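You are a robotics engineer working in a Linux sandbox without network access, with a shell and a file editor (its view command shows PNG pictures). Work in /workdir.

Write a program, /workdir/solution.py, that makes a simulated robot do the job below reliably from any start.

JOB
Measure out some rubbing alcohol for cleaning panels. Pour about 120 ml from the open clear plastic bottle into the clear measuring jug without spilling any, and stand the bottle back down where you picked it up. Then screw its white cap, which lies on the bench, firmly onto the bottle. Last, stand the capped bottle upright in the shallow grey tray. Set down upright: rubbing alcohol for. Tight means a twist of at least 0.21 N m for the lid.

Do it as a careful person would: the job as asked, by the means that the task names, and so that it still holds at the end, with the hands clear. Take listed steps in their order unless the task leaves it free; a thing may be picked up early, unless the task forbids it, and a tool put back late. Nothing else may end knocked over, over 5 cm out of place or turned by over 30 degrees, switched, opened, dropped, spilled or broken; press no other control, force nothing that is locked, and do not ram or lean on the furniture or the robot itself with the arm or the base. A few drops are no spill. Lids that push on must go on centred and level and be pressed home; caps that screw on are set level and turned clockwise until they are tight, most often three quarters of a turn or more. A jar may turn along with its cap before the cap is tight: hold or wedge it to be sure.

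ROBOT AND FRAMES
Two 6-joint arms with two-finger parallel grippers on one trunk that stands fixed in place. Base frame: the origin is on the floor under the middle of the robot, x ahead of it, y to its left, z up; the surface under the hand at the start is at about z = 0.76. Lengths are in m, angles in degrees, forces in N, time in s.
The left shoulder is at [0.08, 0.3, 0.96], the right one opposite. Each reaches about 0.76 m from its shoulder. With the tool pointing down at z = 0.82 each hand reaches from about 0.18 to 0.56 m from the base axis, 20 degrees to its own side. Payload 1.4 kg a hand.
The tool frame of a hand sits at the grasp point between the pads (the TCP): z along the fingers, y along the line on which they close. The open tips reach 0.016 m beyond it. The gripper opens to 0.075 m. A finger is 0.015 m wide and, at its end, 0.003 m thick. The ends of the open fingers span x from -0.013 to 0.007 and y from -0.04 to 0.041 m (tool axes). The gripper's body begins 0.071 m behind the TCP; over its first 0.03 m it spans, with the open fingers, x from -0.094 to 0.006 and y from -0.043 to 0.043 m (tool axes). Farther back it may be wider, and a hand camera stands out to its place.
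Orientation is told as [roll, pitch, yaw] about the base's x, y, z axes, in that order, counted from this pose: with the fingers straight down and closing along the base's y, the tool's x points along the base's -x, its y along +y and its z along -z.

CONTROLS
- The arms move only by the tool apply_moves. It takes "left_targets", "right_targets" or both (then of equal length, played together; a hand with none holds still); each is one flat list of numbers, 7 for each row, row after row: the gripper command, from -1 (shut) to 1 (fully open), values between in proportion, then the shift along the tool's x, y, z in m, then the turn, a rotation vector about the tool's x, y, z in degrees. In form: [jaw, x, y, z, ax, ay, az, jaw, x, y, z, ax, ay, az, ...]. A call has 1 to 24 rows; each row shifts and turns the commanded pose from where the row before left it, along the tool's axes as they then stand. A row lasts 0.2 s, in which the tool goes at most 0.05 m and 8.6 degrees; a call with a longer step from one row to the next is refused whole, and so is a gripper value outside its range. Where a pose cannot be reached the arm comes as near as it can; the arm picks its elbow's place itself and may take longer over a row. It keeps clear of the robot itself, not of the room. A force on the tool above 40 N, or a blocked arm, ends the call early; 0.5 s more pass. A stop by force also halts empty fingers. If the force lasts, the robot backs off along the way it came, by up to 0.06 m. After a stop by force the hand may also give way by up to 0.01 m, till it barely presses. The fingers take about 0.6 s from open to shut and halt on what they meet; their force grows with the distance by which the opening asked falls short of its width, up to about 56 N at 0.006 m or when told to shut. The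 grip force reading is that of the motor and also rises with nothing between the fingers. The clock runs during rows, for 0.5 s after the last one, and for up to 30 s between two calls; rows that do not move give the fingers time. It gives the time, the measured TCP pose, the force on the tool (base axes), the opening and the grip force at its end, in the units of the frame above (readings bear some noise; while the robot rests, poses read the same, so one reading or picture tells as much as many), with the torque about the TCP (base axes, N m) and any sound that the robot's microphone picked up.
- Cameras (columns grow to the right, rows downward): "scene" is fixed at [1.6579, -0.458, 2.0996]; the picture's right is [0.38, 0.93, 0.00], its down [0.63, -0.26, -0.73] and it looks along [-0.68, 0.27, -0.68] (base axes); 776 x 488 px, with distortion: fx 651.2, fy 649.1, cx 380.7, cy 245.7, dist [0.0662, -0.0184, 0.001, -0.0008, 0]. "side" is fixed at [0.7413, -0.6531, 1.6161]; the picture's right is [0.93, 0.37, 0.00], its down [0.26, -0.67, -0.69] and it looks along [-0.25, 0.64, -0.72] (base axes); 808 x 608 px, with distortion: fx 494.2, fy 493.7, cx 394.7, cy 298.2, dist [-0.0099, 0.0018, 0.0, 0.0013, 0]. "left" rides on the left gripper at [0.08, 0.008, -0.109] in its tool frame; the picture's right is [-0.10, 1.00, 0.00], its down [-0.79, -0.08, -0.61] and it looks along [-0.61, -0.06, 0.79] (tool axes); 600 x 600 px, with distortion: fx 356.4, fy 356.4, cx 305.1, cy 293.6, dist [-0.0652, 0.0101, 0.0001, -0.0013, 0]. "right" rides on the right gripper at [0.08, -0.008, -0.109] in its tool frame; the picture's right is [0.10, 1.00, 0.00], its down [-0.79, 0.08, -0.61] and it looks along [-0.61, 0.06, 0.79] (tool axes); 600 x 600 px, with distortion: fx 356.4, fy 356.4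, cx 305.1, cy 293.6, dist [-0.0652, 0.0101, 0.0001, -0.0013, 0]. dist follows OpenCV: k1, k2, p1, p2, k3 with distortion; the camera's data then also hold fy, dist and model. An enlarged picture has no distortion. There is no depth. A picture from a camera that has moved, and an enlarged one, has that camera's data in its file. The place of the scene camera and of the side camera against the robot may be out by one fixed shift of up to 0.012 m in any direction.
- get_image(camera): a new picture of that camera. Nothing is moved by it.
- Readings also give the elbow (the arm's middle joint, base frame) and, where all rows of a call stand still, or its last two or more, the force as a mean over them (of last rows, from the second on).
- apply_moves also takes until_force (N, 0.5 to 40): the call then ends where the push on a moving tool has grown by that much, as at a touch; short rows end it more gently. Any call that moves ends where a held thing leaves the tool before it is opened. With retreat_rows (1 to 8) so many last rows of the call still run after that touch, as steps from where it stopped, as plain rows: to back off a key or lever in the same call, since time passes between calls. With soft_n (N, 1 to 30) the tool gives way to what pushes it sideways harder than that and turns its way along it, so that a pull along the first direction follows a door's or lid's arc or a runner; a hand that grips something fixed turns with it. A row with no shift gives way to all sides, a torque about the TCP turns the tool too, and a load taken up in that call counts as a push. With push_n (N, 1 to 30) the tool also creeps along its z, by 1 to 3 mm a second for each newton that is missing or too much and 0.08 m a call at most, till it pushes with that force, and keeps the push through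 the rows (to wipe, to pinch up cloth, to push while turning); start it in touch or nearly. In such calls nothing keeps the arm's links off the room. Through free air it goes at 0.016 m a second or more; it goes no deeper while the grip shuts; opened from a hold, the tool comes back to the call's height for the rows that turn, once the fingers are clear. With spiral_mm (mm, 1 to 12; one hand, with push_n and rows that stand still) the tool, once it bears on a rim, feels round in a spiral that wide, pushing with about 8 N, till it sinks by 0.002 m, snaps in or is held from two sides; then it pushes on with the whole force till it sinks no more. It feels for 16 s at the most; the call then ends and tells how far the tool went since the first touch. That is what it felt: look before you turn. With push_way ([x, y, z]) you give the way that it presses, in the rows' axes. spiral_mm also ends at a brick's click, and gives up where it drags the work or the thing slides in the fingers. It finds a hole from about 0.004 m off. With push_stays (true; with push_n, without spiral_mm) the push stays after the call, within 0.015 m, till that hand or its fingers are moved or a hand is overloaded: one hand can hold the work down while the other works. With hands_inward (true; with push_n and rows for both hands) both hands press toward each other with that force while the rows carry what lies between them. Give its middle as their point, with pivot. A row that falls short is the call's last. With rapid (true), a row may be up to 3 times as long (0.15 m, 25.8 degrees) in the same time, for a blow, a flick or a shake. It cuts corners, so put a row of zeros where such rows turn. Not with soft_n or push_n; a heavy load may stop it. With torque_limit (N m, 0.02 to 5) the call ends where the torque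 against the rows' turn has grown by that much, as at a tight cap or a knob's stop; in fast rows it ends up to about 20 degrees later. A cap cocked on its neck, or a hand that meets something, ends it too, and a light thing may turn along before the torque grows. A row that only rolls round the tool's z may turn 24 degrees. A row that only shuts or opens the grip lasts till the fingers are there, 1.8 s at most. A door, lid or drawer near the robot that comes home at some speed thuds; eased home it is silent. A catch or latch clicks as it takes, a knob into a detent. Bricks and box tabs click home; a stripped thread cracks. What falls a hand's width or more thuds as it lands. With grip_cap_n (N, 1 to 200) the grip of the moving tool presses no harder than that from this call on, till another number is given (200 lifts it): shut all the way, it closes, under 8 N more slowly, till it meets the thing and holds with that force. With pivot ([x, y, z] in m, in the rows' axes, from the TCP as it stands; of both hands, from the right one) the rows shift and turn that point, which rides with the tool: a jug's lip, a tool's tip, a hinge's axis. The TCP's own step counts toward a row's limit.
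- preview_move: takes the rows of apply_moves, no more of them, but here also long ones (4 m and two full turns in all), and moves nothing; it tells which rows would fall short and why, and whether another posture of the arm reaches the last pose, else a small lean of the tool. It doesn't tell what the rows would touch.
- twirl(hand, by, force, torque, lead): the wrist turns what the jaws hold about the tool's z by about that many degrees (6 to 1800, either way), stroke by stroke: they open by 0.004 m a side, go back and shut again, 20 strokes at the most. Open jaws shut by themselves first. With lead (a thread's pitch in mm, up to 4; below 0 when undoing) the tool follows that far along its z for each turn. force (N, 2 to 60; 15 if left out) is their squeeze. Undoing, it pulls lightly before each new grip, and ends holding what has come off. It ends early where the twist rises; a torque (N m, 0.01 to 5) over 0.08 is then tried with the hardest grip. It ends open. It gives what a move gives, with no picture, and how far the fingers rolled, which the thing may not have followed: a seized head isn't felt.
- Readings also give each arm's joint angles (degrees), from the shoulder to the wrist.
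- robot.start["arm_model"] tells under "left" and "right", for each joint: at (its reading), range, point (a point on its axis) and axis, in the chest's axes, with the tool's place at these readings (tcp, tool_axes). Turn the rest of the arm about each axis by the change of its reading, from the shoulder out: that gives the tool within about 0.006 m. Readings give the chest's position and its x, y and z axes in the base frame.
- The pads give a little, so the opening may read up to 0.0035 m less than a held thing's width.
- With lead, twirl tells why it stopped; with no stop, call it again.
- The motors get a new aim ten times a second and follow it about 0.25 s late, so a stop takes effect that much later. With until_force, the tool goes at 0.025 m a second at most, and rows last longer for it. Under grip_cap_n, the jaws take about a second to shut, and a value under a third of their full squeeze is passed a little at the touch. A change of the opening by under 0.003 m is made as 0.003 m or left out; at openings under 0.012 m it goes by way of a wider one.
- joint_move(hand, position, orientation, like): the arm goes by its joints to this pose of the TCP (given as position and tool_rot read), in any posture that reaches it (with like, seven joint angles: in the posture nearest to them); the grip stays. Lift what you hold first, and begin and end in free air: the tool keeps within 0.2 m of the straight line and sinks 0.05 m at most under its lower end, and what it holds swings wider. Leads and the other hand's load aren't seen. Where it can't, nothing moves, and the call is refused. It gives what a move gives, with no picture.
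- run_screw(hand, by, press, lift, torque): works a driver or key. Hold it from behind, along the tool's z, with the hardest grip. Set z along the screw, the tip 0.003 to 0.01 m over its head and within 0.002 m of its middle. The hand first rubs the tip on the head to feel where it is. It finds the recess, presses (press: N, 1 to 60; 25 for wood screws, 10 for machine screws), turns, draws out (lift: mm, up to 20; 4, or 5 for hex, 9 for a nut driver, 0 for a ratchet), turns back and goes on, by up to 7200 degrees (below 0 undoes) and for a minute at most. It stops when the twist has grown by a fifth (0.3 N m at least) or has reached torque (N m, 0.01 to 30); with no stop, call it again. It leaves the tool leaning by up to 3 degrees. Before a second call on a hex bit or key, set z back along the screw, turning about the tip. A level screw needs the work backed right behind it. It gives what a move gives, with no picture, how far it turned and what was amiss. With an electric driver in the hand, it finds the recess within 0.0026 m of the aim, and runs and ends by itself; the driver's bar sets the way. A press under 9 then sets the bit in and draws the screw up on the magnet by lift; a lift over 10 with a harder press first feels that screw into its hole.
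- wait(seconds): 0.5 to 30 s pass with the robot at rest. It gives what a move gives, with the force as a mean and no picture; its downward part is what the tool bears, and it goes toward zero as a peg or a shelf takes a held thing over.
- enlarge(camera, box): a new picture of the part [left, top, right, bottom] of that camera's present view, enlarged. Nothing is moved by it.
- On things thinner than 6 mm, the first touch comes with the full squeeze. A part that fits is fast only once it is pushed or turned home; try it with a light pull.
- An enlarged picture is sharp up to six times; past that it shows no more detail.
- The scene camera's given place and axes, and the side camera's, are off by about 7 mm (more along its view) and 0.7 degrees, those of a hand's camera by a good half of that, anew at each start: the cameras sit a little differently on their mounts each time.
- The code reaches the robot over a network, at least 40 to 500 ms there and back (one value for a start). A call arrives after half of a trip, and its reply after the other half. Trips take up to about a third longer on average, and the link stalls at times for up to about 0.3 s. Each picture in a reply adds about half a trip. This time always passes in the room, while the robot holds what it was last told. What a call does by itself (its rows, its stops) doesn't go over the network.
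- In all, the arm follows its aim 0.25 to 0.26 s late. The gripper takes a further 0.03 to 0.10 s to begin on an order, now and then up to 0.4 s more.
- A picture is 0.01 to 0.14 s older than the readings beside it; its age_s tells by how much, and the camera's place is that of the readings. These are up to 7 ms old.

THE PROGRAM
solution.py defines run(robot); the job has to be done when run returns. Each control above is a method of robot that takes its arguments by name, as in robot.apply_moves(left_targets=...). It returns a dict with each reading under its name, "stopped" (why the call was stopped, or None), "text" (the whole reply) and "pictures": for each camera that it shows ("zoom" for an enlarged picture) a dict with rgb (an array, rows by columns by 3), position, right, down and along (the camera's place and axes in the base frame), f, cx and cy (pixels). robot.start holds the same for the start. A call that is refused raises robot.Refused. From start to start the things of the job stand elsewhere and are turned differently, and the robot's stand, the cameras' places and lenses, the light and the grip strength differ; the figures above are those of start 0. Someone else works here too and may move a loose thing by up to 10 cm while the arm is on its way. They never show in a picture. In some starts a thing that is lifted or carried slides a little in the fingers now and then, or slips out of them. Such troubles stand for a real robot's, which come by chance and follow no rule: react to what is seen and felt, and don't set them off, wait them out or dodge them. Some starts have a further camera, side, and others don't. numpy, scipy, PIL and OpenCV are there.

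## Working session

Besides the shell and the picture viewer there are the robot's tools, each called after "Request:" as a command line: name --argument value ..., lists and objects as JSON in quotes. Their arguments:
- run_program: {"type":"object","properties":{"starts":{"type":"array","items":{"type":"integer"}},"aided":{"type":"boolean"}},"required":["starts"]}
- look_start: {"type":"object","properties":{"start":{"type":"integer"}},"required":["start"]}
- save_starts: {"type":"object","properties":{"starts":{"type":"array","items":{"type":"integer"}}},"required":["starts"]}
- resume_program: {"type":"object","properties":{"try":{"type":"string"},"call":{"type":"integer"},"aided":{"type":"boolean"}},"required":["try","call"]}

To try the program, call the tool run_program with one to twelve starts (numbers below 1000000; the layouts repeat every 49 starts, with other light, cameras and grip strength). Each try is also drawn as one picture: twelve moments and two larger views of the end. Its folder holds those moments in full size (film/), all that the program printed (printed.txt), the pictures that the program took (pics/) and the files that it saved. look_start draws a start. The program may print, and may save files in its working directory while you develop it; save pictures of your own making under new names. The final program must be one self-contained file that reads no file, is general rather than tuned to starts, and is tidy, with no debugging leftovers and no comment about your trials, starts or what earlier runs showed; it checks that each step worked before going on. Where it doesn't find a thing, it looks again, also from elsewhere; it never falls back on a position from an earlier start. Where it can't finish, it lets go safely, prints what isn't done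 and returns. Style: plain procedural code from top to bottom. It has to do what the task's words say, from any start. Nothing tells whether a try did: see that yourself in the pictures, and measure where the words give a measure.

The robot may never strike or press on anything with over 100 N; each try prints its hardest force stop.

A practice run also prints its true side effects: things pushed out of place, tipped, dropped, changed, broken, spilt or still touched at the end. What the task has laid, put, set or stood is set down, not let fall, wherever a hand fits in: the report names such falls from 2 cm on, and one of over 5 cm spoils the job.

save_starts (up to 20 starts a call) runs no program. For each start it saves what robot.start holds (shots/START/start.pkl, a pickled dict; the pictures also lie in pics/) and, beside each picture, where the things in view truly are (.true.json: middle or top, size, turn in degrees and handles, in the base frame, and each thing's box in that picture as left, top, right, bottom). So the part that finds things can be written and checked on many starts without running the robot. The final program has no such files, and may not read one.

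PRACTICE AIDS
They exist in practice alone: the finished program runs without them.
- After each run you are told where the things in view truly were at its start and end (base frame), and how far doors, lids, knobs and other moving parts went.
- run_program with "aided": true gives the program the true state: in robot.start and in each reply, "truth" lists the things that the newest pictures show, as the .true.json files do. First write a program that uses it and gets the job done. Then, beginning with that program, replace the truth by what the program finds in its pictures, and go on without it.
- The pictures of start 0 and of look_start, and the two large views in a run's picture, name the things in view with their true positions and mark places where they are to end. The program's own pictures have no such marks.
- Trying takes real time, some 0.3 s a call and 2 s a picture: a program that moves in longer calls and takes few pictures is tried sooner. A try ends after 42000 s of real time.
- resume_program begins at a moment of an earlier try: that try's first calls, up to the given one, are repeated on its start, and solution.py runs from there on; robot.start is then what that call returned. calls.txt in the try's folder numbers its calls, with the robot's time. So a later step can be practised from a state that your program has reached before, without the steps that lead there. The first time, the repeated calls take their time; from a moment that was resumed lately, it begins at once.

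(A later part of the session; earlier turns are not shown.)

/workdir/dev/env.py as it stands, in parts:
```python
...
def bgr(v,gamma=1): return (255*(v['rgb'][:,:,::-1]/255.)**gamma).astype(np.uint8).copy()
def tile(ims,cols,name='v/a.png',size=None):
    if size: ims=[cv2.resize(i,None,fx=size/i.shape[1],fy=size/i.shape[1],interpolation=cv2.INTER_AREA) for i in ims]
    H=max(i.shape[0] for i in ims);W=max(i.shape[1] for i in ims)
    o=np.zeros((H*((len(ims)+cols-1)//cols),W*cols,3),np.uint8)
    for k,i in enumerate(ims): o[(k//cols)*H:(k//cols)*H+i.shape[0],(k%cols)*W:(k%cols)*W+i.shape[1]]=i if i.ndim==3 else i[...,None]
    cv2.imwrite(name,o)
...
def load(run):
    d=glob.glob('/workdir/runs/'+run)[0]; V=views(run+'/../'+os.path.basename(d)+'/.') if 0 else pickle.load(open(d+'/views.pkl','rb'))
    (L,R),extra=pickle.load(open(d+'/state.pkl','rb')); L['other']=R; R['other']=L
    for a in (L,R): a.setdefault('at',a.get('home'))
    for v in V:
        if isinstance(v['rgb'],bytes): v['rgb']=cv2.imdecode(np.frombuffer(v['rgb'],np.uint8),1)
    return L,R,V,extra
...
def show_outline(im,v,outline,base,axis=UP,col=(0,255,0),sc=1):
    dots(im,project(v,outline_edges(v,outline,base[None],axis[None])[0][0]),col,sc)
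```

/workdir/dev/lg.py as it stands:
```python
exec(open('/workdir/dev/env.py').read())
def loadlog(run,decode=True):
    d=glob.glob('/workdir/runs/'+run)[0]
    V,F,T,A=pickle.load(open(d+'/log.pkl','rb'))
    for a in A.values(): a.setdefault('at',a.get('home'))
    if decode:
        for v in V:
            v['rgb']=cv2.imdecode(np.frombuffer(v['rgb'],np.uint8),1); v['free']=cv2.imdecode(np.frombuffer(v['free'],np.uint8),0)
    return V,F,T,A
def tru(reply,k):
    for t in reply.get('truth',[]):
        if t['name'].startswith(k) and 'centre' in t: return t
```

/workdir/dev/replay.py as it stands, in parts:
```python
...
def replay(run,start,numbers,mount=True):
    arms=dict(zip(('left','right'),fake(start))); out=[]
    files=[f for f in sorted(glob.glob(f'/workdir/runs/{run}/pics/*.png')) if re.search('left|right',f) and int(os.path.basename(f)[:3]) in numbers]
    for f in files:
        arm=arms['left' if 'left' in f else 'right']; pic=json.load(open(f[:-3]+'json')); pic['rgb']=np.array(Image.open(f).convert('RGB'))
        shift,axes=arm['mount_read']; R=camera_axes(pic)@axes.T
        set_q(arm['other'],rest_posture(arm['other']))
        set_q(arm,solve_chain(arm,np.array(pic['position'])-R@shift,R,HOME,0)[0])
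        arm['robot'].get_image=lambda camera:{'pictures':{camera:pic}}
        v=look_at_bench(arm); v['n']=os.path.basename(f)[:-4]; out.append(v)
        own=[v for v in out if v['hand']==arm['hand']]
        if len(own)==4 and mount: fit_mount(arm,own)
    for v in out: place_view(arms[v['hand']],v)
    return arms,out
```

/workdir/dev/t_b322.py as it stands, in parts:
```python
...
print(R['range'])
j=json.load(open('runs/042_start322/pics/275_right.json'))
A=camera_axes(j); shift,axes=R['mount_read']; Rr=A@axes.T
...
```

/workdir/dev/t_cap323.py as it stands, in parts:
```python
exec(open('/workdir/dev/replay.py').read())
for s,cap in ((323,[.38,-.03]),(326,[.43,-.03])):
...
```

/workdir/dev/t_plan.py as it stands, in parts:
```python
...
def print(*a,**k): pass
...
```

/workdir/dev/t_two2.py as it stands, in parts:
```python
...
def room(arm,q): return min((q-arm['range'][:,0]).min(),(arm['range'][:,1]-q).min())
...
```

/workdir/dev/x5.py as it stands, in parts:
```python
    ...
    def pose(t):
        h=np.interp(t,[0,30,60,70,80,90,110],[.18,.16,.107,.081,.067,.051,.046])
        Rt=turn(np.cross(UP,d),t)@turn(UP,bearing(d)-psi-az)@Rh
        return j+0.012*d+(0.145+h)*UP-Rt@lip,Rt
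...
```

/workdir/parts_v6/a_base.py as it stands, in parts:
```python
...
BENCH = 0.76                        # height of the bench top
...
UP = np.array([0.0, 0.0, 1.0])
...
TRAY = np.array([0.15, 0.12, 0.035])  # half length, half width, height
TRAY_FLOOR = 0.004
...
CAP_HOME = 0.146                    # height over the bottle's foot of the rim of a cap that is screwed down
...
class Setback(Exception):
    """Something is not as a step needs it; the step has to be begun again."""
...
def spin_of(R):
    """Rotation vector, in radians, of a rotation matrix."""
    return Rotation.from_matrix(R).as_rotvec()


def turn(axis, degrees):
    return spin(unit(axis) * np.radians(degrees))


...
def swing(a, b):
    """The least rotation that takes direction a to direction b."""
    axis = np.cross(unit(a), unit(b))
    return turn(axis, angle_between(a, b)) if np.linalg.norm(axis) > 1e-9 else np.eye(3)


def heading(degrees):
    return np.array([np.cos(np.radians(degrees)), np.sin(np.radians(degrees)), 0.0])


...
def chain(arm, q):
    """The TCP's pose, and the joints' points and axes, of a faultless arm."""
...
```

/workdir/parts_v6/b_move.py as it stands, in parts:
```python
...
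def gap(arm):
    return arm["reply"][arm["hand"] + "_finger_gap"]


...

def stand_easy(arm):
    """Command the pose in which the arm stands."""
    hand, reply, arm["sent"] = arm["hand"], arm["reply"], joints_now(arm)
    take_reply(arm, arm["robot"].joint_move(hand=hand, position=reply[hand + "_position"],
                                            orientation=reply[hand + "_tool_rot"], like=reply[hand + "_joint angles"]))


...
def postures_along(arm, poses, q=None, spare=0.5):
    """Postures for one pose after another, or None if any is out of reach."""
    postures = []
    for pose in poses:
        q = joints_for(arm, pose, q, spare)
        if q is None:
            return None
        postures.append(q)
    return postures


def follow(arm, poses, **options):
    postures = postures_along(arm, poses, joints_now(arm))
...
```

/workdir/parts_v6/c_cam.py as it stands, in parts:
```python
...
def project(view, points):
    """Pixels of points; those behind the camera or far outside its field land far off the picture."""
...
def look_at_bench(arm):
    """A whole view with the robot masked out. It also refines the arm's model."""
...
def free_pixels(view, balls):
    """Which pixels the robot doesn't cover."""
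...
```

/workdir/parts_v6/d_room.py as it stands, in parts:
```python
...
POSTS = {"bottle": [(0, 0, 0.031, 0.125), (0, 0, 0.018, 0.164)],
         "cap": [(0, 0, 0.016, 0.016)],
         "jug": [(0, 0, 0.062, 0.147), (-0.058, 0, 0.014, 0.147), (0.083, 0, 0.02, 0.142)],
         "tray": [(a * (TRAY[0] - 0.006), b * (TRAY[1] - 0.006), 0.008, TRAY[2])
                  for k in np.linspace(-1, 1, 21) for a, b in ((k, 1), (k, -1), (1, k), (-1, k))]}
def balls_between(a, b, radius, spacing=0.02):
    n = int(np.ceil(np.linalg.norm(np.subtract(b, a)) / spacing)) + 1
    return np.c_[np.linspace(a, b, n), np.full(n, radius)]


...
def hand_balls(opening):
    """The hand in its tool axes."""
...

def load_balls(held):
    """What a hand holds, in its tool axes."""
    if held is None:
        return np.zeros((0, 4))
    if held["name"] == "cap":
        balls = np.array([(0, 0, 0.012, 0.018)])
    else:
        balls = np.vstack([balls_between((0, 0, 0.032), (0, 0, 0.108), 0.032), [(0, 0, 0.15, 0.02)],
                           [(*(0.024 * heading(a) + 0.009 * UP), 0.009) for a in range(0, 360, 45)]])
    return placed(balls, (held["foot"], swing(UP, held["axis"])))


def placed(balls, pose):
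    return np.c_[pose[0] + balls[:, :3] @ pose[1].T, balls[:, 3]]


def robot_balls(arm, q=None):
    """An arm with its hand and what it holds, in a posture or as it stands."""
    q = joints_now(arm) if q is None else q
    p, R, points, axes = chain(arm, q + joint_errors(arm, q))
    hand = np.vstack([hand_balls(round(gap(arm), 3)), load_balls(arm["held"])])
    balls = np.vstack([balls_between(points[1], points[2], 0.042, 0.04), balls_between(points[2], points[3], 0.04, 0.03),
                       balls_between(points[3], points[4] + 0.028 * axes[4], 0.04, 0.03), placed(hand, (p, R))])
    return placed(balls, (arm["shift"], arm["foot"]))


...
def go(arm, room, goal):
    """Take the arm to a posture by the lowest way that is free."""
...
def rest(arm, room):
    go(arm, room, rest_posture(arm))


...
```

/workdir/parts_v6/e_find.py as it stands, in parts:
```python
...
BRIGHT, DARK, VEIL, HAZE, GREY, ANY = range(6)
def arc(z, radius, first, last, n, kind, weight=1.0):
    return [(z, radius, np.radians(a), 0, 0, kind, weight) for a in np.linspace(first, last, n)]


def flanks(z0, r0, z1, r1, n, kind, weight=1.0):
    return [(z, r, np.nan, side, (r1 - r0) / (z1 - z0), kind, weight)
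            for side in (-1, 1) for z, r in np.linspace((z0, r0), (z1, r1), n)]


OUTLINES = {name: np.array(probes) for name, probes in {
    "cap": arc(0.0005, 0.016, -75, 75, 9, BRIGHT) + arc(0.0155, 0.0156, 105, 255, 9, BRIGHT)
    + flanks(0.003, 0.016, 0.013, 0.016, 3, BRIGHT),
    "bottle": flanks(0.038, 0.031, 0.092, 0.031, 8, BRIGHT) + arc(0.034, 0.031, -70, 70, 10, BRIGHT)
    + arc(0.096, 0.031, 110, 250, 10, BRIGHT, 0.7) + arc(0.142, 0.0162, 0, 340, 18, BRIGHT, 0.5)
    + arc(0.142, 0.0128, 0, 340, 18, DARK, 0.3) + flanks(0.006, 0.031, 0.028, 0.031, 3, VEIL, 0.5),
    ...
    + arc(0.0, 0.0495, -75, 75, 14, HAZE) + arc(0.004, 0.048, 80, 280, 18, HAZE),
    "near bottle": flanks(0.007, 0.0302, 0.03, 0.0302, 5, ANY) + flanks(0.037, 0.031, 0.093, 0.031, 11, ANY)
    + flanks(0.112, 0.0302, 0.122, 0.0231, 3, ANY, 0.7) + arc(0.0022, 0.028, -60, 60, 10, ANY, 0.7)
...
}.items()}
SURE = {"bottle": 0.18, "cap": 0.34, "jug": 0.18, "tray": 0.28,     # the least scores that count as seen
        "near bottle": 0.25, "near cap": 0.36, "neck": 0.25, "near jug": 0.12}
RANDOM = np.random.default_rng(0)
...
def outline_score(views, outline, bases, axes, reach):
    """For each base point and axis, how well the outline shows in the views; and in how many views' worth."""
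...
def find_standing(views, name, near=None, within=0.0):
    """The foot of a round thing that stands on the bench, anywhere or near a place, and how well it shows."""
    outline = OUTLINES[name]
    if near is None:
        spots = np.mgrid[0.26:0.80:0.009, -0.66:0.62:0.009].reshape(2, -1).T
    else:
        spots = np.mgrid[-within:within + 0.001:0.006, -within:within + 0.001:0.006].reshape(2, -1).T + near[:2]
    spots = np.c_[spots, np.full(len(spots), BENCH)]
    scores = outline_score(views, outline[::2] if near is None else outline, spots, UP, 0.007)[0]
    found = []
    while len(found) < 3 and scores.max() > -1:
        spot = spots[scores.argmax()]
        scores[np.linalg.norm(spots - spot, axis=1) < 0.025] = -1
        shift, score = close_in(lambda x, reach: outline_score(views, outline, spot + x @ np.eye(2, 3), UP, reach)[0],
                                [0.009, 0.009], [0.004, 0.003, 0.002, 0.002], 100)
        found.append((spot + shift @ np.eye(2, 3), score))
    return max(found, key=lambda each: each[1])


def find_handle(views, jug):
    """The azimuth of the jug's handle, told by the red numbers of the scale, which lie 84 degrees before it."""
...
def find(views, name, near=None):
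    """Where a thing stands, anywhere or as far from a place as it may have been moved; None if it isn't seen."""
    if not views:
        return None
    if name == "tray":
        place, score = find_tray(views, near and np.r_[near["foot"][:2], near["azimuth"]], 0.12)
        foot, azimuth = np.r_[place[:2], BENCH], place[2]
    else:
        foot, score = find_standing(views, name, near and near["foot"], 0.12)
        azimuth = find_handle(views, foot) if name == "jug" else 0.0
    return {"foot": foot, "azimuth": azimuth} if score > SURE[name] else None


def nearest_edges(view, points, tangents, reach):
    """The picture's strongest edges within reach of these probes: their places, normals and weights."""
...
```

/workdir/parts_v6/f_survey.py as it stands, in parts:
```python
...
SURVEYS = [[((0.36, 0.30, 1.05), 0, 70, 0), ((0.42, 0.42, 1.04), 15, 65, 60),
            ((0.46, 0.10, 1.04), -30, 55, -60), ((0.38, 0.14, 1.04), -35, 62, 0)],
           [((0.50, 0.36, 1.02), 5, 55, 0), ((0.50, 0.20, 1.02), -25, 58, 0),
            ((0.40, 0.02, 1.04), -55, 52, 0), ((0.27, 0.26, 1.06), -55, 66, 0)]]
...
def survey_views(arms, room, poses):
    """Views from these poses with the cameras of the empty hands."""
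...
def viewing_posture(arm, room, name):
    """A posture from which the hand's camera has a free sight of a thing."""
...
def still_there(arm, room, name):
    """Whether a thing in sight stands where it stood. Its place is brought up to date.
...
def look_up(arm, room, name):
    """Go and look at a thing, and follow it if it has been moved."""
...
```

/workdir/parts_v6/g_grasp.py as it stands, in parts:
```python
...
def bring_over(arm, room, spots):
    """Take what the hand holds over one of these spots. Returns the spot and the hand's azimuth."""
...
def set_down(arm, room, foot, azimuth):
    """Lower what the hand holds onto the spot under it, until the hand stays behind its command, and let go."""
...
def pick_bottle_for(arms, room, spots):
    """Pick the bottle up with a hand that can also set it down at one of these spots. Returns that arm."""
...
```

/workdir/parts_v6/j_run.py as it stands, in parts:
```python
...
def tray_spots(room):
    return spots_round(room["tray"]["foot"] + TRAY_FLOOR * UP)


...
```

View /tmp/c323.png

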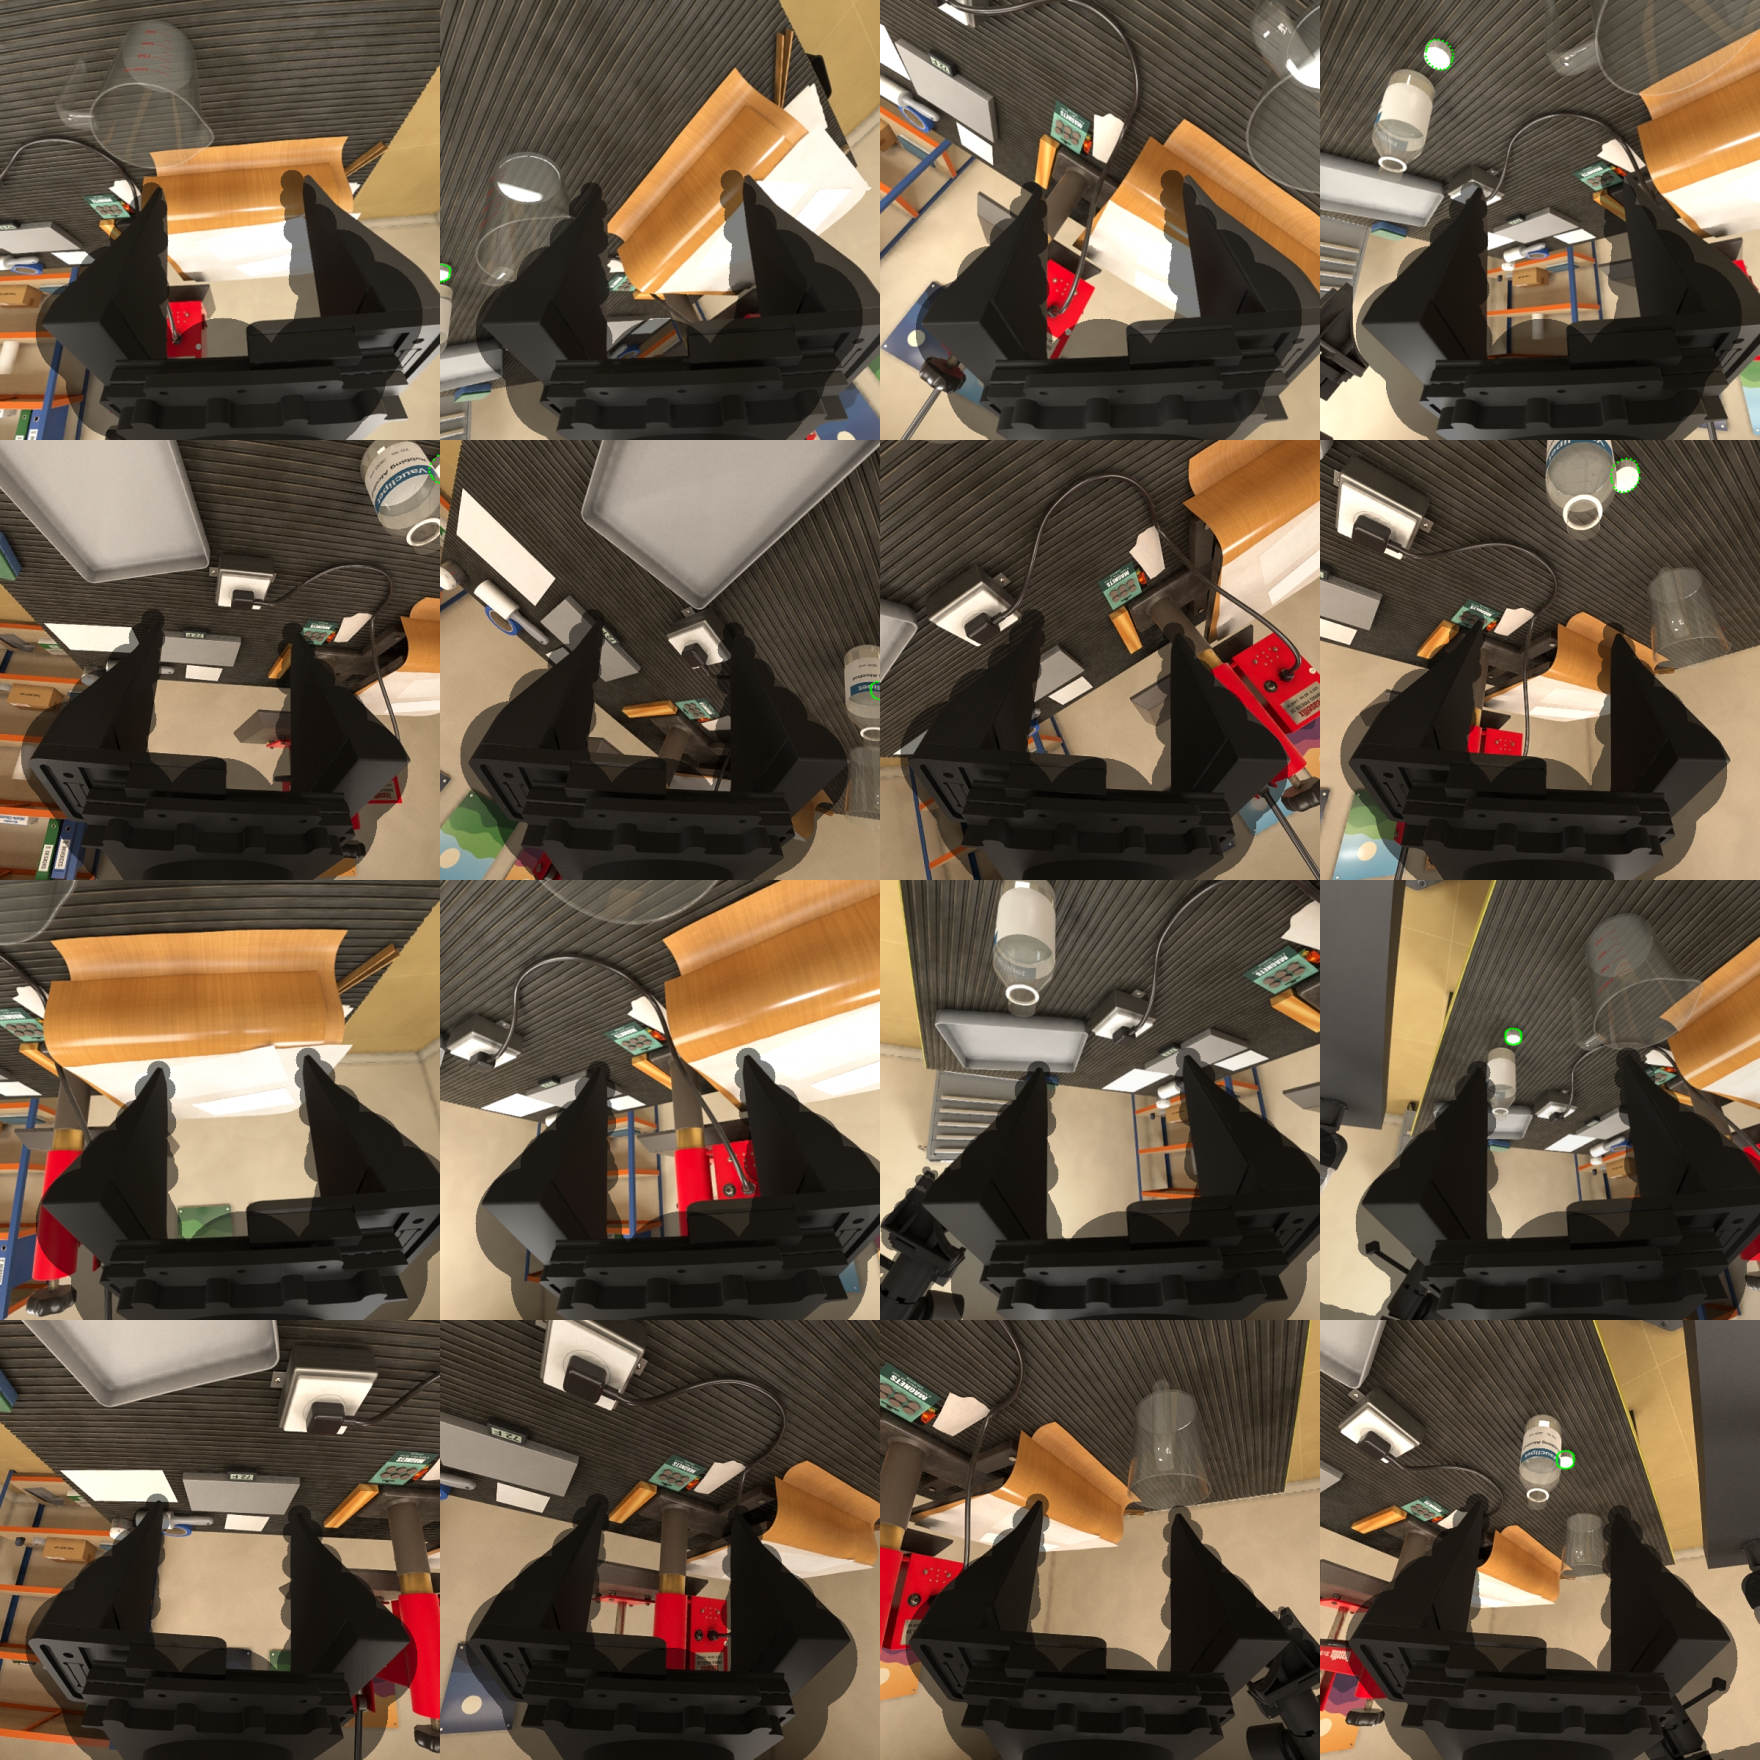

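```bash
cd /workdir && cat > dev/t_capmask.py <<'EOF'
exec(open('/workdir/dev/lg.py').read())
cv2.setNumThreads(1)
def masked(V,balls): return [{**v,'free':v['free']&free_pixels(v,balls)} for v in V]
def bottle_balls(foot): return placed(np.vstack([balls_between((0,0,.032),(0,0,.108),.029),[(0,0,.15,.014)]]),(foot,np.eye(3)))
cases=[]
if sys.argv[1]=='0':
  for s,cap,b in ((323,[.38,-.03],[.384,-.106]),(326,[.43,-.03],[.419,-.105])):
    V=pickle.load(open(f'/tmp/v{s}.pkl','rb')); cases+= [(s,V[:8],np.r_[cap,BENCH],np.r_[b,BENCH]),(s,V,np.r_[cap,BENCH],np.r_[b,BENCH])]
def gen():
    yield from cases
    for d in sorted(glob.glob('runs/03[4-9]*/log.pkl')+glob.glob('runs/040*/log.pkl'))[int(sys.argv[1])::2]:
        V,F,T,A=pickle.load(open(d,'rb')); V=V[:8]
        for v in V:
            v['rgb']=cv2.imdecode(np.frombuffer(v['rgb'],np.uint8),1); v['free']=cv2.imdecode(np.frombuffer(v['free'],np.uint8),0)
        tt={}
        for v in V: tt.update(v['truth'])
        yield d[5:17],V,np.r_[tt['lid']['centre'][:2],BENCH],np.r_[tt['rub']['centre'][:2],BENCH]
for name,V,c,b in gen():
    gone=masked(V,np.array([[*c[:2],BENCH+.008,.022]]))
    o=[]
    for W in (V,masked(V,bottle_balls(b)),gone,masked(gone,bottle_balls(b))):
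        f,s=find_standing(W,'cap'); o.append('%.2f %s'%(s,'ok' if np.linalg.norm(f-c)<.012 else f[:2].round(2)))
    print(name,len(V),'| plain',o[0],'| masked',o[1],'| false plain',o[2],'| false masked',o[3],flush=True)
EOF
(python3 dev/t_capmask.py 0 > /tmp/cm0.txt &  python3 dev/t_capmask.py 1 > /tmp/cm1.txt; wait); cat /tmp/cm0.txt /tmp/cm1.txt
```

```text
323 8 | plain 0.34 ok | masked 0.42 ok | false plain 0.30 [0.71 0.05] | false masked 0.30 [0.71 0.05]
323 16 | plain 0.32 ok | masked 0.41 ok | false plain 0.29 [0.71 0.05] | false masked 0.29 [0.71 0.05]
326 8 | plain 0.35 ok | masked 0.49 ok | false plain 0.30 [0.76 0.05] | false masked 0.30 [0.76 0.05]
326 15 | plain 0.37 ok | masked 0.46 ok | false plain 0.30 [0.76 0.05] | false masked 0.30 [0.76 0.05]
034_start206 8 | plain 0.52 ok | masked 0.52 ok | false plain 0.30 [0.76 0.05] | false masked 0.31 [0.76 0.05]
034_start214 8 | plain 0.51 ok | masked 0.51 ok | false plain 0.30 [0.76 0.1 ] | false masked 0.30 [0.76 0.1 ]
035_start206 8 | plain 0.19 [ 0.66 -0.44] | masked 0.19 [ 0.66 -0.44] | false plain 0.19 [ 0.66 -0.44] | false masked 0.19 [ 0.66 -0.44]
036_start264 8 | plain 0.41 ok | masked 0.41 ok | false plain 0.27 [0.71 0.01] | false masked 0.27 [0.71 0.01]
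036_start275 8 | plain 0.55 ok | masked 0.55 ok | false plain 0.29 [0.81 0.  ] | false masked 0.31 [ 0.6  -0.12]
037_start298 8 | plain 0.48 ok | masked 0.48 ok | false plain 0.26 [0.81 0.1 ] | false masked 0.30 [ 0.56 -0.13]
037_start329 8 | plain 0.55 ok | masked 0.55 ok | false plain 0.28 [0.81 0.05] | false masked 0.30 [ 0.51 -0.2 ]
038_start297 8 | plain 0.45 ok | masked 0.54 ok | false plain 0.31 [0.81 0.01] | false masked 0.31 [0.81 0.01]
038_start343 8 | plain 0.42 ok | masked 0.45 ok | false plain 0.28 [0.81 0.05] | false masked 0.28 [0.81 0.05]
039_start303 8 | plain 0.49 ok | masked 0.49 ok | false plain 0.25 [0.71 0.1 ] | false masked 0.25 [0.71 0.1 ]
039_start308 8 | plain 0.49 ok | masked 0.49 ok | false plain 0.26 [0.76 0.05] | false masked 0.26 [0.76 0.05]
040_start311 8 | plain 0.52 ok | masked 0.52 ok | false plain 0.28 [0.76 0.05] | false masked 0.28 [0.76 0.05]
040_start317 8 | plain 0.53 ok | masked 0.53 ok | false plain 0.29 [0.76 0.05] | false masked 0.34 [ 0.54 -0.  ]
034_start211 8 | plain 0.37 ok | masked 0.37 ok | false plain 0.28 [0.76 0.1 ] | false masked 0.28 [0.77 0.1 ]
034_start230 8 | plain 0.52 ok | masked 0.52 ok | false plain 0.20 [0.79 0.61] | false masked 0.29 [ 0.59 -0.06]
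036_start253 8 | plain 0.52 ok | masked 0.52 ok | false plain 0.19 [ 0.56 -0.02] | false masked 0.30 [ 0.56 -0.02]
036_start266 8 | plain 0.55 ok | masked 0.55 ok | false plain 0.30 [0.76 0.  ] | false masked 0.32 [ 0.54 -0.19]
037_start296 8 | plain 0.52 ok | masked 0.52 ok | false plain 0.29 [0.76 0.1 ] | false masked 0.30 [ 0.52 -0.09]
037_start306 8 | plain 0.52 ok | masked 0.52 ok | false plain 0.30 [0.81 0.05] | false masked 0.30 [0.81 0.05]
038_start295 8 | plain 0.42 ok | masked 0.42 ok | false plain 0.25 [0.81 0.05] | false masked 0.32 [ 0.59 -0.03]
038_start299 8 | plain 0.50 ok | masked 0.50 ok | false plain 0.27 [0.76 0.05] | false masked 0.28 [ 0.52 -0.11]
039_start300 8 | plain 0.46 ok | masked 0.46 ok | false plain 0.25 [0.71 0.  ] | false masked 0.24 [ 0.76 -0.07]
039_start307 8 | plain 0.53 ok | masked 0.53 ok | false plain 0.29 [0.76 0.1 ] | false masked 0.29 [0.76 0.1 ]
040_start310 8 | plain 0.52 ok | masked 0.52 ok | false plain 0.30 [ 0.81 -0.  ] | false masked 0.30 [ 0.81 -0.  ]
040_start314 8 | plain 0.47 ok | masked 0.47 ok | false plain 0.30 [0.81 0.05] | false masked 0.30 [0.81 0.05]
```

```bash
cd /workdir && f=$(grep -l "^stand_easy" runs/03[4-9]*/log.txt runs/040*/log.txt); echo $f; grep -B4 -A5 "^stand_easy" $f | cut -c1-170; ls parts; grep -n "find(" parts/*.py
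```

```text
runs/036_start264/log.txt
  fit 62 neck see_cap<is_seated<tighten<screw_cap 423.4 d [-0.4  0.7  0.5] lean 0.0 sc 0.52
is_seated l t 423.4 (2412) True R[ 0.456 -0.117  0.84 ]/3/-68 L[ 0.455 -0.121  0.915]/3/40 gap 0.0503 0.0
While screwing the cap on: it found no way there; nothing moved.
set_jaw l t 429.0 (2430) 0.075 p [ 0.4621 -0.1114  0.9278] R[ 0.457 -0.122  0.84 ]/4/-69 L[ 0.457 -0.127  0.915]/4/39 gap 0.0745 0.1
stand_easy l t 432.7 (2447)  R[ 0.451 -0.11   0.84 ]/3/-67 L[ 0.451 -0.114  0.915]/3/41 gap 0.075 0.1
While screwing the cap on: the left arm does not get where it is sent.
set_jaw l t 434.4 (2453) 0.075 p [ 0.4348 -0.1142  1.0218] R[ 0.451 -0.109  0.84 ]/3/-67 L[ 0.451 -0.114  0.915]/3/41 gap 0.075 0.1
set_jaw r t 441.6 (2477) 0.075 p [ 0.4497 -0.1041  0.8482] R[ 0.451 -0.105  0.839]/0/-67 L[ 0.451 -0.105  0.914]/0/41 gap 0.075 0.1
  MOVED 443.9 rub [ 1. -4.  0.] 0 ['command', 'play', 'back_out', 'let_go', 'regroup']
back_out r t 443.9 (2481)  R[ 0.452 -0.109  0.839]/0/-78 L[ 0.452 -0.109  0.914]/0/30 gap 0.075 0.1
a_base.py
b_move.py
c_cam.py
d_room.py
e_find.py
f_survey.py
g_grasp.py
h_pour.py
i_cap.py
j_run.py
parts/e_find.py:182:def find(views, name, near=None):
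parts/f_survey.py:45:            place = find(views, name)
parts/f_survey.py:54:        place = find(views, name)
parts/f_survey.py:100:    place = find([look_at_bench(arm)], name, before)
parts/j_run.py:11:    tray = room["tray"] = find(survey_views([arm], room, SURVEYS[0]), "tray", room["tray"]) or room["tray"]
```

Request:
save_starts --starts '[318,319,320,321,325]'

```text
shots/318: start.pkl, pics/000_scene.true.json, pics/000_right.true.json, pics/000_left.true.json, pics/000_side.true.json
shots/319: start.pkl, pics/000_scene.true.json, pics/000_right.true.json, pics/000_left.true.json, pics/000_side.true.json
shots/320: start.pkl, pics/000_scene.true.json, pics/000_right.true.json, pics/000_left.true.json, pics/000_side.true.json
shots/321: start.pkl, pics/000_scene.true.json, pics/000_right.true.json, pics/000_left.true.json, pics/000_side.true.json
shots/325: start.pkl, pics/000_scene.true.json, pics/000_right.true.json, pics/000_left.true.json, pics/000_side.true.json
```

```bash
cd /workdir && python3 - <<'EOF'
import re
def sub(f,a,b):
    s=open('parts/'+f).read(); assert s.count(a)==1,(f,a,s.count(a)); open('parts/'+f,'w').write(s.replace(a,b))

# C: judge a shortfall by the tool's pose
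sub('b_move.py','''            stand_easy(arm)
            if np.abs(postures[-1] - arm["sent"]).max() > 7:
''','''            stand_easy(arm)
            at, axes = chain(arm, arm["sent"])[:2]
            if np.linalg.norm(p - at) > 0.03 or np.linalg.norm(spin_of(R @ axes.T)) > np.radians(15):
''')

# bottle balls, shared
sub('d_room.py','''def load_balls(held):
    """What a hand holds, in its tool axes."""
    if held is None:
        return np.zeros((0, 4))
    if held["name"] == "cap":
        balls = np.array([(0, 0, 0.012, 0.018)])
    else:
        balls = np.vstack([balls_between((0, 0, 0.032), (0, 0, 0.108), 0.032), [(0, 0, 0.15, 0.02)],
                           [(*(0.024 * heading(a) + 0.009 * UP), 0.009) for a in range(0, 360, 45)]])
    return placed(balls, (held["foot"], swing(UP, held["axis"])))


def placed(balls, pose):
    return np.c_[pose[0] + balls[:, :3] @ pose[1].T, balls[:, 3]]
''','''def placed(balls, pose):
    return np.c_[pose[0] + balls[:, :3] @ pose[1].T, balls[:, 3]]


def thing_balls(name, foot, axis):
    """The cap or the bottle."""
    if name == "cap":
        balls = np.array([(0, 0, 0.012, 0.018)])
    else:
        balls = np.vstack([balls_between((0, 0, 0.032), (0, 0, 0.108), 0.032), [(0, 0, 0.15, 0.02)],
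                           [(*(0.024 * heading(a) + 0.009 * UP), 0.009) for a in range(0, 360, 45)]])
    return placed(balls, (foot, swing(UP, axis)))
''')
sub('d_room.py','''    hand = np.vstack([hand_balls(round(gap(arm), 3)), load_balls(arm["held"])])
''','''    hand, held = hand_balls(round(gap(arm), 3)), arm["held"]
    if held:
        hand = np.vstack([hand, thing_balls(held["name"], held["foot"], held["axis"])])
''')

# finding
sub('e_find.py','''    "near bottle": flanks(''','''    "capped bottle": flanks(0.007, 0.0302, 0.093, 0.031, 12, ANY) + arc(0.0332, 0.031, -65, 65, 10, ANY)
    + arc(0.0967, 0.031, -65, 65, 10, ANY) + arc(CAP_HOME + 0.016, 0.0156, 90, 270, 12, BRIGHT),
    "near bottle": flanks(''')
sub('e_find.py','''SURE = {"bottle": 0.18, "cap": 0.34, "jug": 0.18, "tray": 0.28,     # the least scores that count as seen
        "near bottle"''','''SURE = {"bottle": 0.18, "cap": 0.34, "jug": 0.18, "tray": 0.28,     # the least scores that count as seen
        "capped bottle": 0.2, "near bottle"''')
sub('e_find.py','''    spots = np.c_[spots, np.full(len(spots), BENCH)]
''','''    spots = np.c_[spots, np.full(len(spots), BENCH if near is None else near[2])]
''')
sub('e_find.py','def find(views, name, near=None):','def find(views, room, name, near=None):')
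sub('e_find.py','''        return None
    if name == "tray":
        place, score''','''        return None
    if name == "cap" and "bottle" in room:
        hiding = thing_balls("bottle", room["bottle"]["foot"], UP)
        views = [{**view, "free": view["free"] & free_pixels(view, hiding)} for view in views]
    if name == "tray":
        place, score''')
sub('e_find.py','''        azimuth = find_handle(views, foot) if name == "jug" else 0.0
''','''        azimuth = find_handle(views, foot) if name == "jug" else 0.0
    if name == "bottle" and score <= SURE[name] and "tray" in room:
        name = "capped bottle"
        foot, score = find_standing(views, name, room["tray"]["foot"] + TRAY_FLOOR * UP, TRAY[0])
''')
sub('f_survey.py','''            place = find(views, name)
            if place:
''','''            place = find(views, room, name)
            if place:
''')
sub('f_survey.py','''        place = find(views, name)
        if place and''','''        place = find(views, room, name)
        if place and''')
sub('f_survey.py','find([look_at_bench(arm)], name, before)','find([look_at_bench(arm)], room, name, before)')
EOF
grep -n "load_balls" parts/*.py dev/x_*.py dev/t_plan.py; sed -n 1,36p parts/j_run.py
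cat > dev/t_intray.py <<'EOF'
exec(open('/workdir/dev/replay.py').read())
cv2.setNumThreads(1)
C={('041',318):([.36,-.388],[.394,-.365]),('041',319):([.464,-.298],[.425,-.295]),('041',320):([.421,-.563],[.459,-.559]),('041',321):([.488,-.327],[.458,-.322]),
   ('042',322):([.449,-.315],[.475,-.296]),('042',323):([.493,-.49],[.463,-.47]),('042',325):([.487,-.326],[.445,-.331]),('042',326):([.402,-.567],[.44,-.545])}
for (r,s),(b,t) in list(C.items())[int(sys.argv[1])::2]:
    run=f'{r}_start{s}'
    ns=sorted(int(os.path.basename(f)[:3]) for f in glob.glob(f'runs/{run}/pics/*.png') if re.search('left|right',f) and '000_' not in f)
    last=ns[-4:] if s!=322 else [n for n in ns if 298<=n<=314]
    arms,V=replay(run,s,ns[:8]+last)
    for v in V: v.pop('shades',0)
    pickle.dump((V,np.r_[b,BENCH+TRAY_FLOOR],np.r_[t,BENCH]),open(f'/tmp/tray{s}.pkl','wb'))
EOF
(python3 dev/t_intray.py 0 & python3 dev/t_intray.py 1; wait); ls /tmp/tray*.pkl
```

```text
# ---------------------------------------------------------------- the tray, and the job as a whole

def tray_spots(room):
    return spots_round(room["tray"]["foot"] + TRAY_FLOOR * UP)


def check_in_tray(arm, room):
    """Make sure that the tray lies round the bottle."""
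    tray = room["tray"] = find(survey_views([arm], room, SURVEYS[0]), "tray", room["tray"]) or room["tray"]
    offset = (room["bottle"]["foot"] - tray["foot"]) @ turn(UP, tray["azimuth"])
    if np.any(np.abs(offset[:2]) > TRAY[:2] - 0.025):
        raise Setback("the bottle does not stand in the tray")


def stand_in_tray(arms, room, job):
    """Stand the capped bottle in the tray."""
    arm = pick_bottle_for(arms, room, tray_spots(room))
    watcher = arm["other"]
    for _ in range(3):
        plan = bring_over(arm, room, tray_spots(room))
        go(watcher, room, viewing_posture(watcher, room, "tray"))
        stayed = still_there(watcher, room, "tray")
        rest(watcher, room)
        if stayed:
            set_down(arm, room, *plan)
            check_in_tray(arm, room)
            return
    raise Setback("the tray does not stay where it is")


def rise(arms):
    """Lift both hands clear of whatever stands on the bench."""
    for arm in arms:
        p = pose_now(arm)[0]
/tmp/tray318.pkl
/tmp/tray319.pkl
/tmp/tray320.pkl
/tmp/tray321.pkl
/tmp/tray322.pkl
/tmp/tray323.pkl
/tmp/tray325.pkl
/tmp/tray326.pkl
```

```bash
cd /workdir && cat > dev/t_intray2.py <<'EOF'
exec(open('/workdir/dev/env.py').read())
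cv2.setNumThreads(1)
for f in sorted(glob.glob('/tmp/tray*.pkl'))[int(sys.argv[1])::2]:
    V,b,t=pickle.load(open(f,'rb')); o=[]
    for W in (V[8:],V[:8],V[4:8]):
        t0=time.time(); p,s=find_standing(W,'capped bottle',t+TRAY_FLOOR*UP,TRAY[0]); o.append('%.2f %s'%(s,((p-b)[:2]*1000).round()))
    p,s=find_standing(V[8:],'bottle')
    print(f[-7:-4],len(V),'full',o[0],'| empty',o[1],o[2],'| bench finder %.2f'%s,((p-b)[:2]*1000).round(),'%.1fs'%(time.time()-t0),flush=True)
EOF
(python3 dev/t_intray2.py 0 > /tmp/a0 & python3 dev/t_intray2.py 1 > /tmp/a1; wait); cat /tmp/a0 /tmp/a1
```

```text
318 12 full 0.27 [ 4. -2.] | empty 0.02 [-30. -67.] 0.09 [-27. -77.] | bench finder 0.12 [326. 465.] 1.4s
320 12 full 0.15 [-29.  44.] | empty 0.06 [-46. 161.] 0.08 [-12. 116.] | bench finder 0.16 [ 81. 645.] 1.4s
322 16 full 0.28 [ 2. -1.] | empty 0.05 [-130. -103.] 0.16 [ -69. -110.] | bench finder 0.10 [254.  56.] 2.3s
325 12 full 0.40 [ 2. -2.] | empty 0.13 [-195.  -58.] 0.24 [-194.  -67.] | bench finder 0.11 [ 118. -312.] 1.3s
319 12 full 0.29 [ 2. -3.] | empty 0.11 [-181. -107.] 0.18 [-181. -106.] | bench finder 0.15 [-194.  308.] 1.5s
321 12 full 0.40 [ 3. -2.] | empty 0.14 [-186.  -80.] 0.20 [-185.  -81.] | bench finder 0.15 [-204.  -73.] 1.5s
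323 12 full 0.36 [1. 0.] | empty 0.03 [-170.   54.] 0.07 [-157.   57.] | bench finder 0.10 [320. -46.] 1.4s
326 12 full 0.17 [-29.  50.] | empty 0.09 [-112.  170.] 0.14 [-113.  170.] | bench finder 0.12 [333. 605.] 1.3s
```

```bash
cd /workdir && cat > /tmp/t.py <<'EOF'
exec(open('/workdir/dev/env.py').read())
ims=[]
for s in (320,326,318,319):
    V,b,t=pickle.load(open(f'/tmp/tray{s}.pkl','rb'))
    for v in V[8:10]:
        im=bgr(v); u=project(v,b+.08*UP); im=cv2.resize(im,None,fx=2,fy=2,interpolation=cv2.INTER_CUBIC)
        show_outline(im,v,OUTLINES['capped bottle'],b,sc=2)
        x,y=np.clip((u*2).astype(int)-200,0,800); ims.append(im[y:y+400,x:x+400])
        print(s,[ '%.2f'%outline_score([v],OUTLINES['capped bottle'],b[None],UP,r)[0][0] for r in (.007,.004,.003,.002)])
tile(ims,4,'/tmp/a.png')
EOF
python3 /tmp/t.py
```

```text
320 ['0.10', '0.16', '0.17', '0.13']
320 ['0.00', '0.00', '0.00', '0.00']
326 ['0.06', '0.12', '0.20', '0.21']
326 ['0.00', '0.00', '0.00', '0.00']
318 ['0.20', '0.21', '0.21', '0.21']
318 ['0.18', '0.23', '0.27', '0.21']
319 ['0.23', '0.37', '0.39', '0.43']
319 ['0.25', '0.16', '0.11', '0.02']
```

View /tmp/a.png

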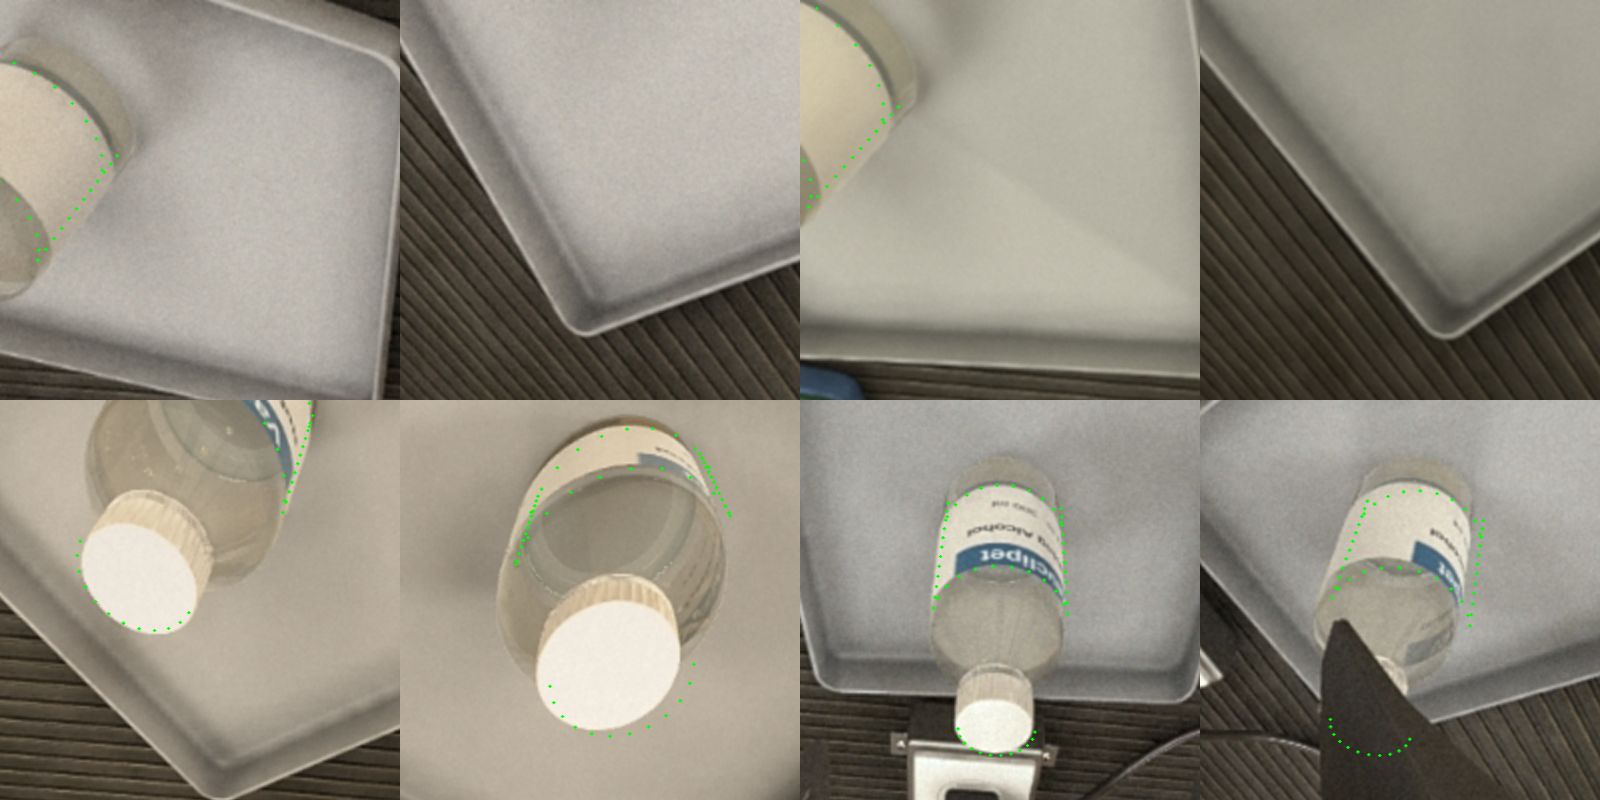

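```bash
cd /workdir && python3 - <<'EOF'
def sub(f,a,b):
    s=open('parts/'+f).read(); assert s.count(a)==1,(f,a,s.count(a)); open('parts/'+f,'w').write(s.replace(a,b))
sub('e_find.py','''def find(views, room, name, near=None):''','''def within_tray(foot, tray):
    return np.all(np.abs((foot - tray["foot"]) @ turn(UP, tray["azimuth"]))[:2] < TRAY[:2] - 0.025)


def find_in_tray(views, tray):
    """The capped bottle's place in the tray, against which its label hardly shows; or None."""
    foot, score = find_standing(views, "capped bottle", tray["foot"] + TRAY_FLOOR * UP, 0.09)
    return {"foot": foot, "azimuth": 0.0} if score > SURE["capped bottle"] and within_tray(foot, tray) else None


def find(views, room, name, near=None):''')
sub('e_find.py','''    if name == "bottle" and score <= SURE[name] and "tray" in room:
        name = "capped bottle"
        foot, score = find_standing(views, name, room["tray"]["foot"] + TRAY_FLOOR * UP, TRAY[0])
    return {"foot": foot, "azimuth": azimuth} if score > SURE[name] else None
''','''    if score > SURE[name]:
        return {"foot": foot, "azimuth": azimuth}
    return find_in_tray(views, room["tray"]) if name == "bottle" and "tray" in room else None
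''')
s=open('parts/j_run.py').read()
a=s.index('def check_in_tray'); b=s.index('def rise')
s=s[:a]+'''def carry_to_tray(arms, room):
    """Set the bottle down in the tray, once the other hand's camera has seen that the tray is still under it."""
    arm = pick_bottle_for(arms, room, tray_spots(room))
    watcher = arm["other"]
    for _ in range(3):
        plan = bring_over(arm, room, tray_spots(room))
        go(watcher, room, viewing_posture(watcher, room, "tray"))
        stayed = still_there(watcher, room, "tray")
        rest(watcher, room)
        if stayed:
            set_down(arm, room, *plan)
            return
    raise Setback("the tray does not stay where it is")


def stand_in_tray(arms, room, job):
    """Stand the capped bottle in the tray, and make sure that the tray lies round it."""
    nearer = max(arms, key=lambda arm: arm["side"] * room["tray"]["foot"][1])
    if within_tray(room["bottle"]["foot"], room["tray"]):
        look_up(nearer, room, "bottle")
    else:
        carry_to_tray(arms, room)
    room["tray"] = find(survey_views([nearer], room, SURVEYS[0]), room, "tray", room["tray"]) or room["tray"]
    if not within_tray(room["bottle"]["foot"], room["tray"]):
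        raise Setback("the bottle does not stand in the tray")


'''+s[b:]
open('parts/j_run.py','w').write(s)
EOF
cat > /tmp/t.py <<'EOF'
exec(open('/workdir/dev/replay.py').read())
cv2.setNumThreads(1)
if sys.argv[1]=='0':
    arms,V=replay('042_start322',322,list(range(1,24))+[292])
    b=np.array([.449,-.315,.764]); tray={'foot':np.array([.475,-.296,.76]),'azimuth':95}
    print('292',find_standing(V[-1:],'bottle',b,.12),find_standing(V[-1:],'capped bottle',tray['foot']+TRAY_FLOOR*UP,.09),find(V[-1:],{'tray':tray},'bottle',{'foot':b}))
    for s,cap,b in ((323,[.38,-.03],[.384,-.106]),(326,[.43,-.03],[.419,-.105])):
        V=pickle.load(open(f'/tmp/v{s}.pkl','rb'))[:8]; room={}
        for n in POSTS: room[n]=find(V,room,n)
        print(s,room)
else:
  for f in sorted(glob.glob('/tmp/tray*.pkl')):
    V,b,t=pickle.load(open(f,'rb')); o=[]
    for W in (V[8:],V[-4:-3],V[:8],V[4:8],V[4:5],V[5:6]):
        p,s=find_standing(W,'capped bottle',t+TRAY_FLOOR*UP,.09); o.append('%.2f %s'%(s,((p-b)[:2]*1000).round()))
    print(f[-7:-4],'full',*o[:2],'| empty',*o[2:],flush=True)
EOF
(python3 /tmp/t.py 0 > /tmp/a0 & python3 /tmp/t.py 1 > /tmp/a1; wait); cat /tmp/a0 /tmp/a1
```

```text
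292 (array([ 0.4651, -0.4146,  0.764 ]), np.float64(0.1696603350135149)) (array([ 0.4498, -0.3164,  0.764 ]), np.float64(0.5353321901505224)) {'foot': array([ 0.4506, -0.3169,  0.764 ]), 'azimuth': 0.0}
323 {'bottle': {'foot': array([ 0.3842, -0.1071,  0.76  ]), 'azimuth': 0.0}, 'cap': {'foot': array([ 0.3803, -0.0314,  0.76  ]), 'azimuth': 0.0}, 'jug': {'foot': array([0.4434, 0.2151, 0.76  ]), 'azimuth': np.int64(255)}, 'tray': {'foot': array([ 0.4623, -0.4706,  0.76  ]), 'azimuth': np.float64(16.973439037145994)}}
326 {'bottle': {'foot': array([ 0.4224, -0.1051,  0.76  ]), 'azimuth': 0.0}, 'cap': {'foot': array([ 0.4338, -0.0295,  0.76  ]), 'azimuth': 0.0}, 'jug': {'foot': array([0.5034, 0.1906, 0.76  ]), 'azimuth': np.int64(285)}, 'tray': {'foot': array([ 0.4438, -0.5479,  0.76  ]), 'azimuth': np.float64(91.88125142093757)}}
318 full 0.27 [ 4. -2.] 0.28 [ 1. -2.] | empty 0.02 [-31. -67.] 0.09 [-28. -77.] 0.19 [-32. -70.] 0.08 [ 62. -75.]
319 full 0.29 [ 2. -3.] 0.43 [-1.  0.] | empty 0.00 [-119.  -92.] 0.03 [-116.  -63.] 0.15 [-127.  -63.] 0.11 [  6. -78.]
320 full 0.20 [4. 2.] 0.35 [4. 2.] | empty 0.04 [ -8. 105.] 0.07 [-13. 109.] 0.09 [ -5. 123.] 0.23 [-22. 111.]
321 full 0.40 [ 3. -2.] 0.47 [ 4. -2.] | empty 0.05 [-114. -100.] 0.08 [-124.  -92.] 0.10 [-111.   81.] 0.31 [-117.  -95.]
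322 full 0.28 [ 3. -1.] 0.43 [5. 1.] | empty 0.02 [-41. -86.] 0.06 [-37. -79.] 0.07 [-4. 42.] 0.15 [-37. -78.]
323 full 0.37 [ 1. -0.] 0.47 [-0. -1.] | empty 0.01 [-125.   51.] 0.07 [-124.   49.] 0.08 [-124.   49.] 0.06 [-28. -27.]
325 full 0.40 [ 2. -2.] 0.52 [3. 0.] | empty 0.05 [-118.   17.] 0.11 [-126.  -69.] 0.06 [-117.  -58.] 0.27 [-125.  -93.]
326 full 0.17 [-29.  50.] 0.31 [-29.  50.] | empty 0.02 [ 36. 101.] 0.05 [-45. 128.] 0.06 [  4. 116.] 0.16 [-33. 127.]
```

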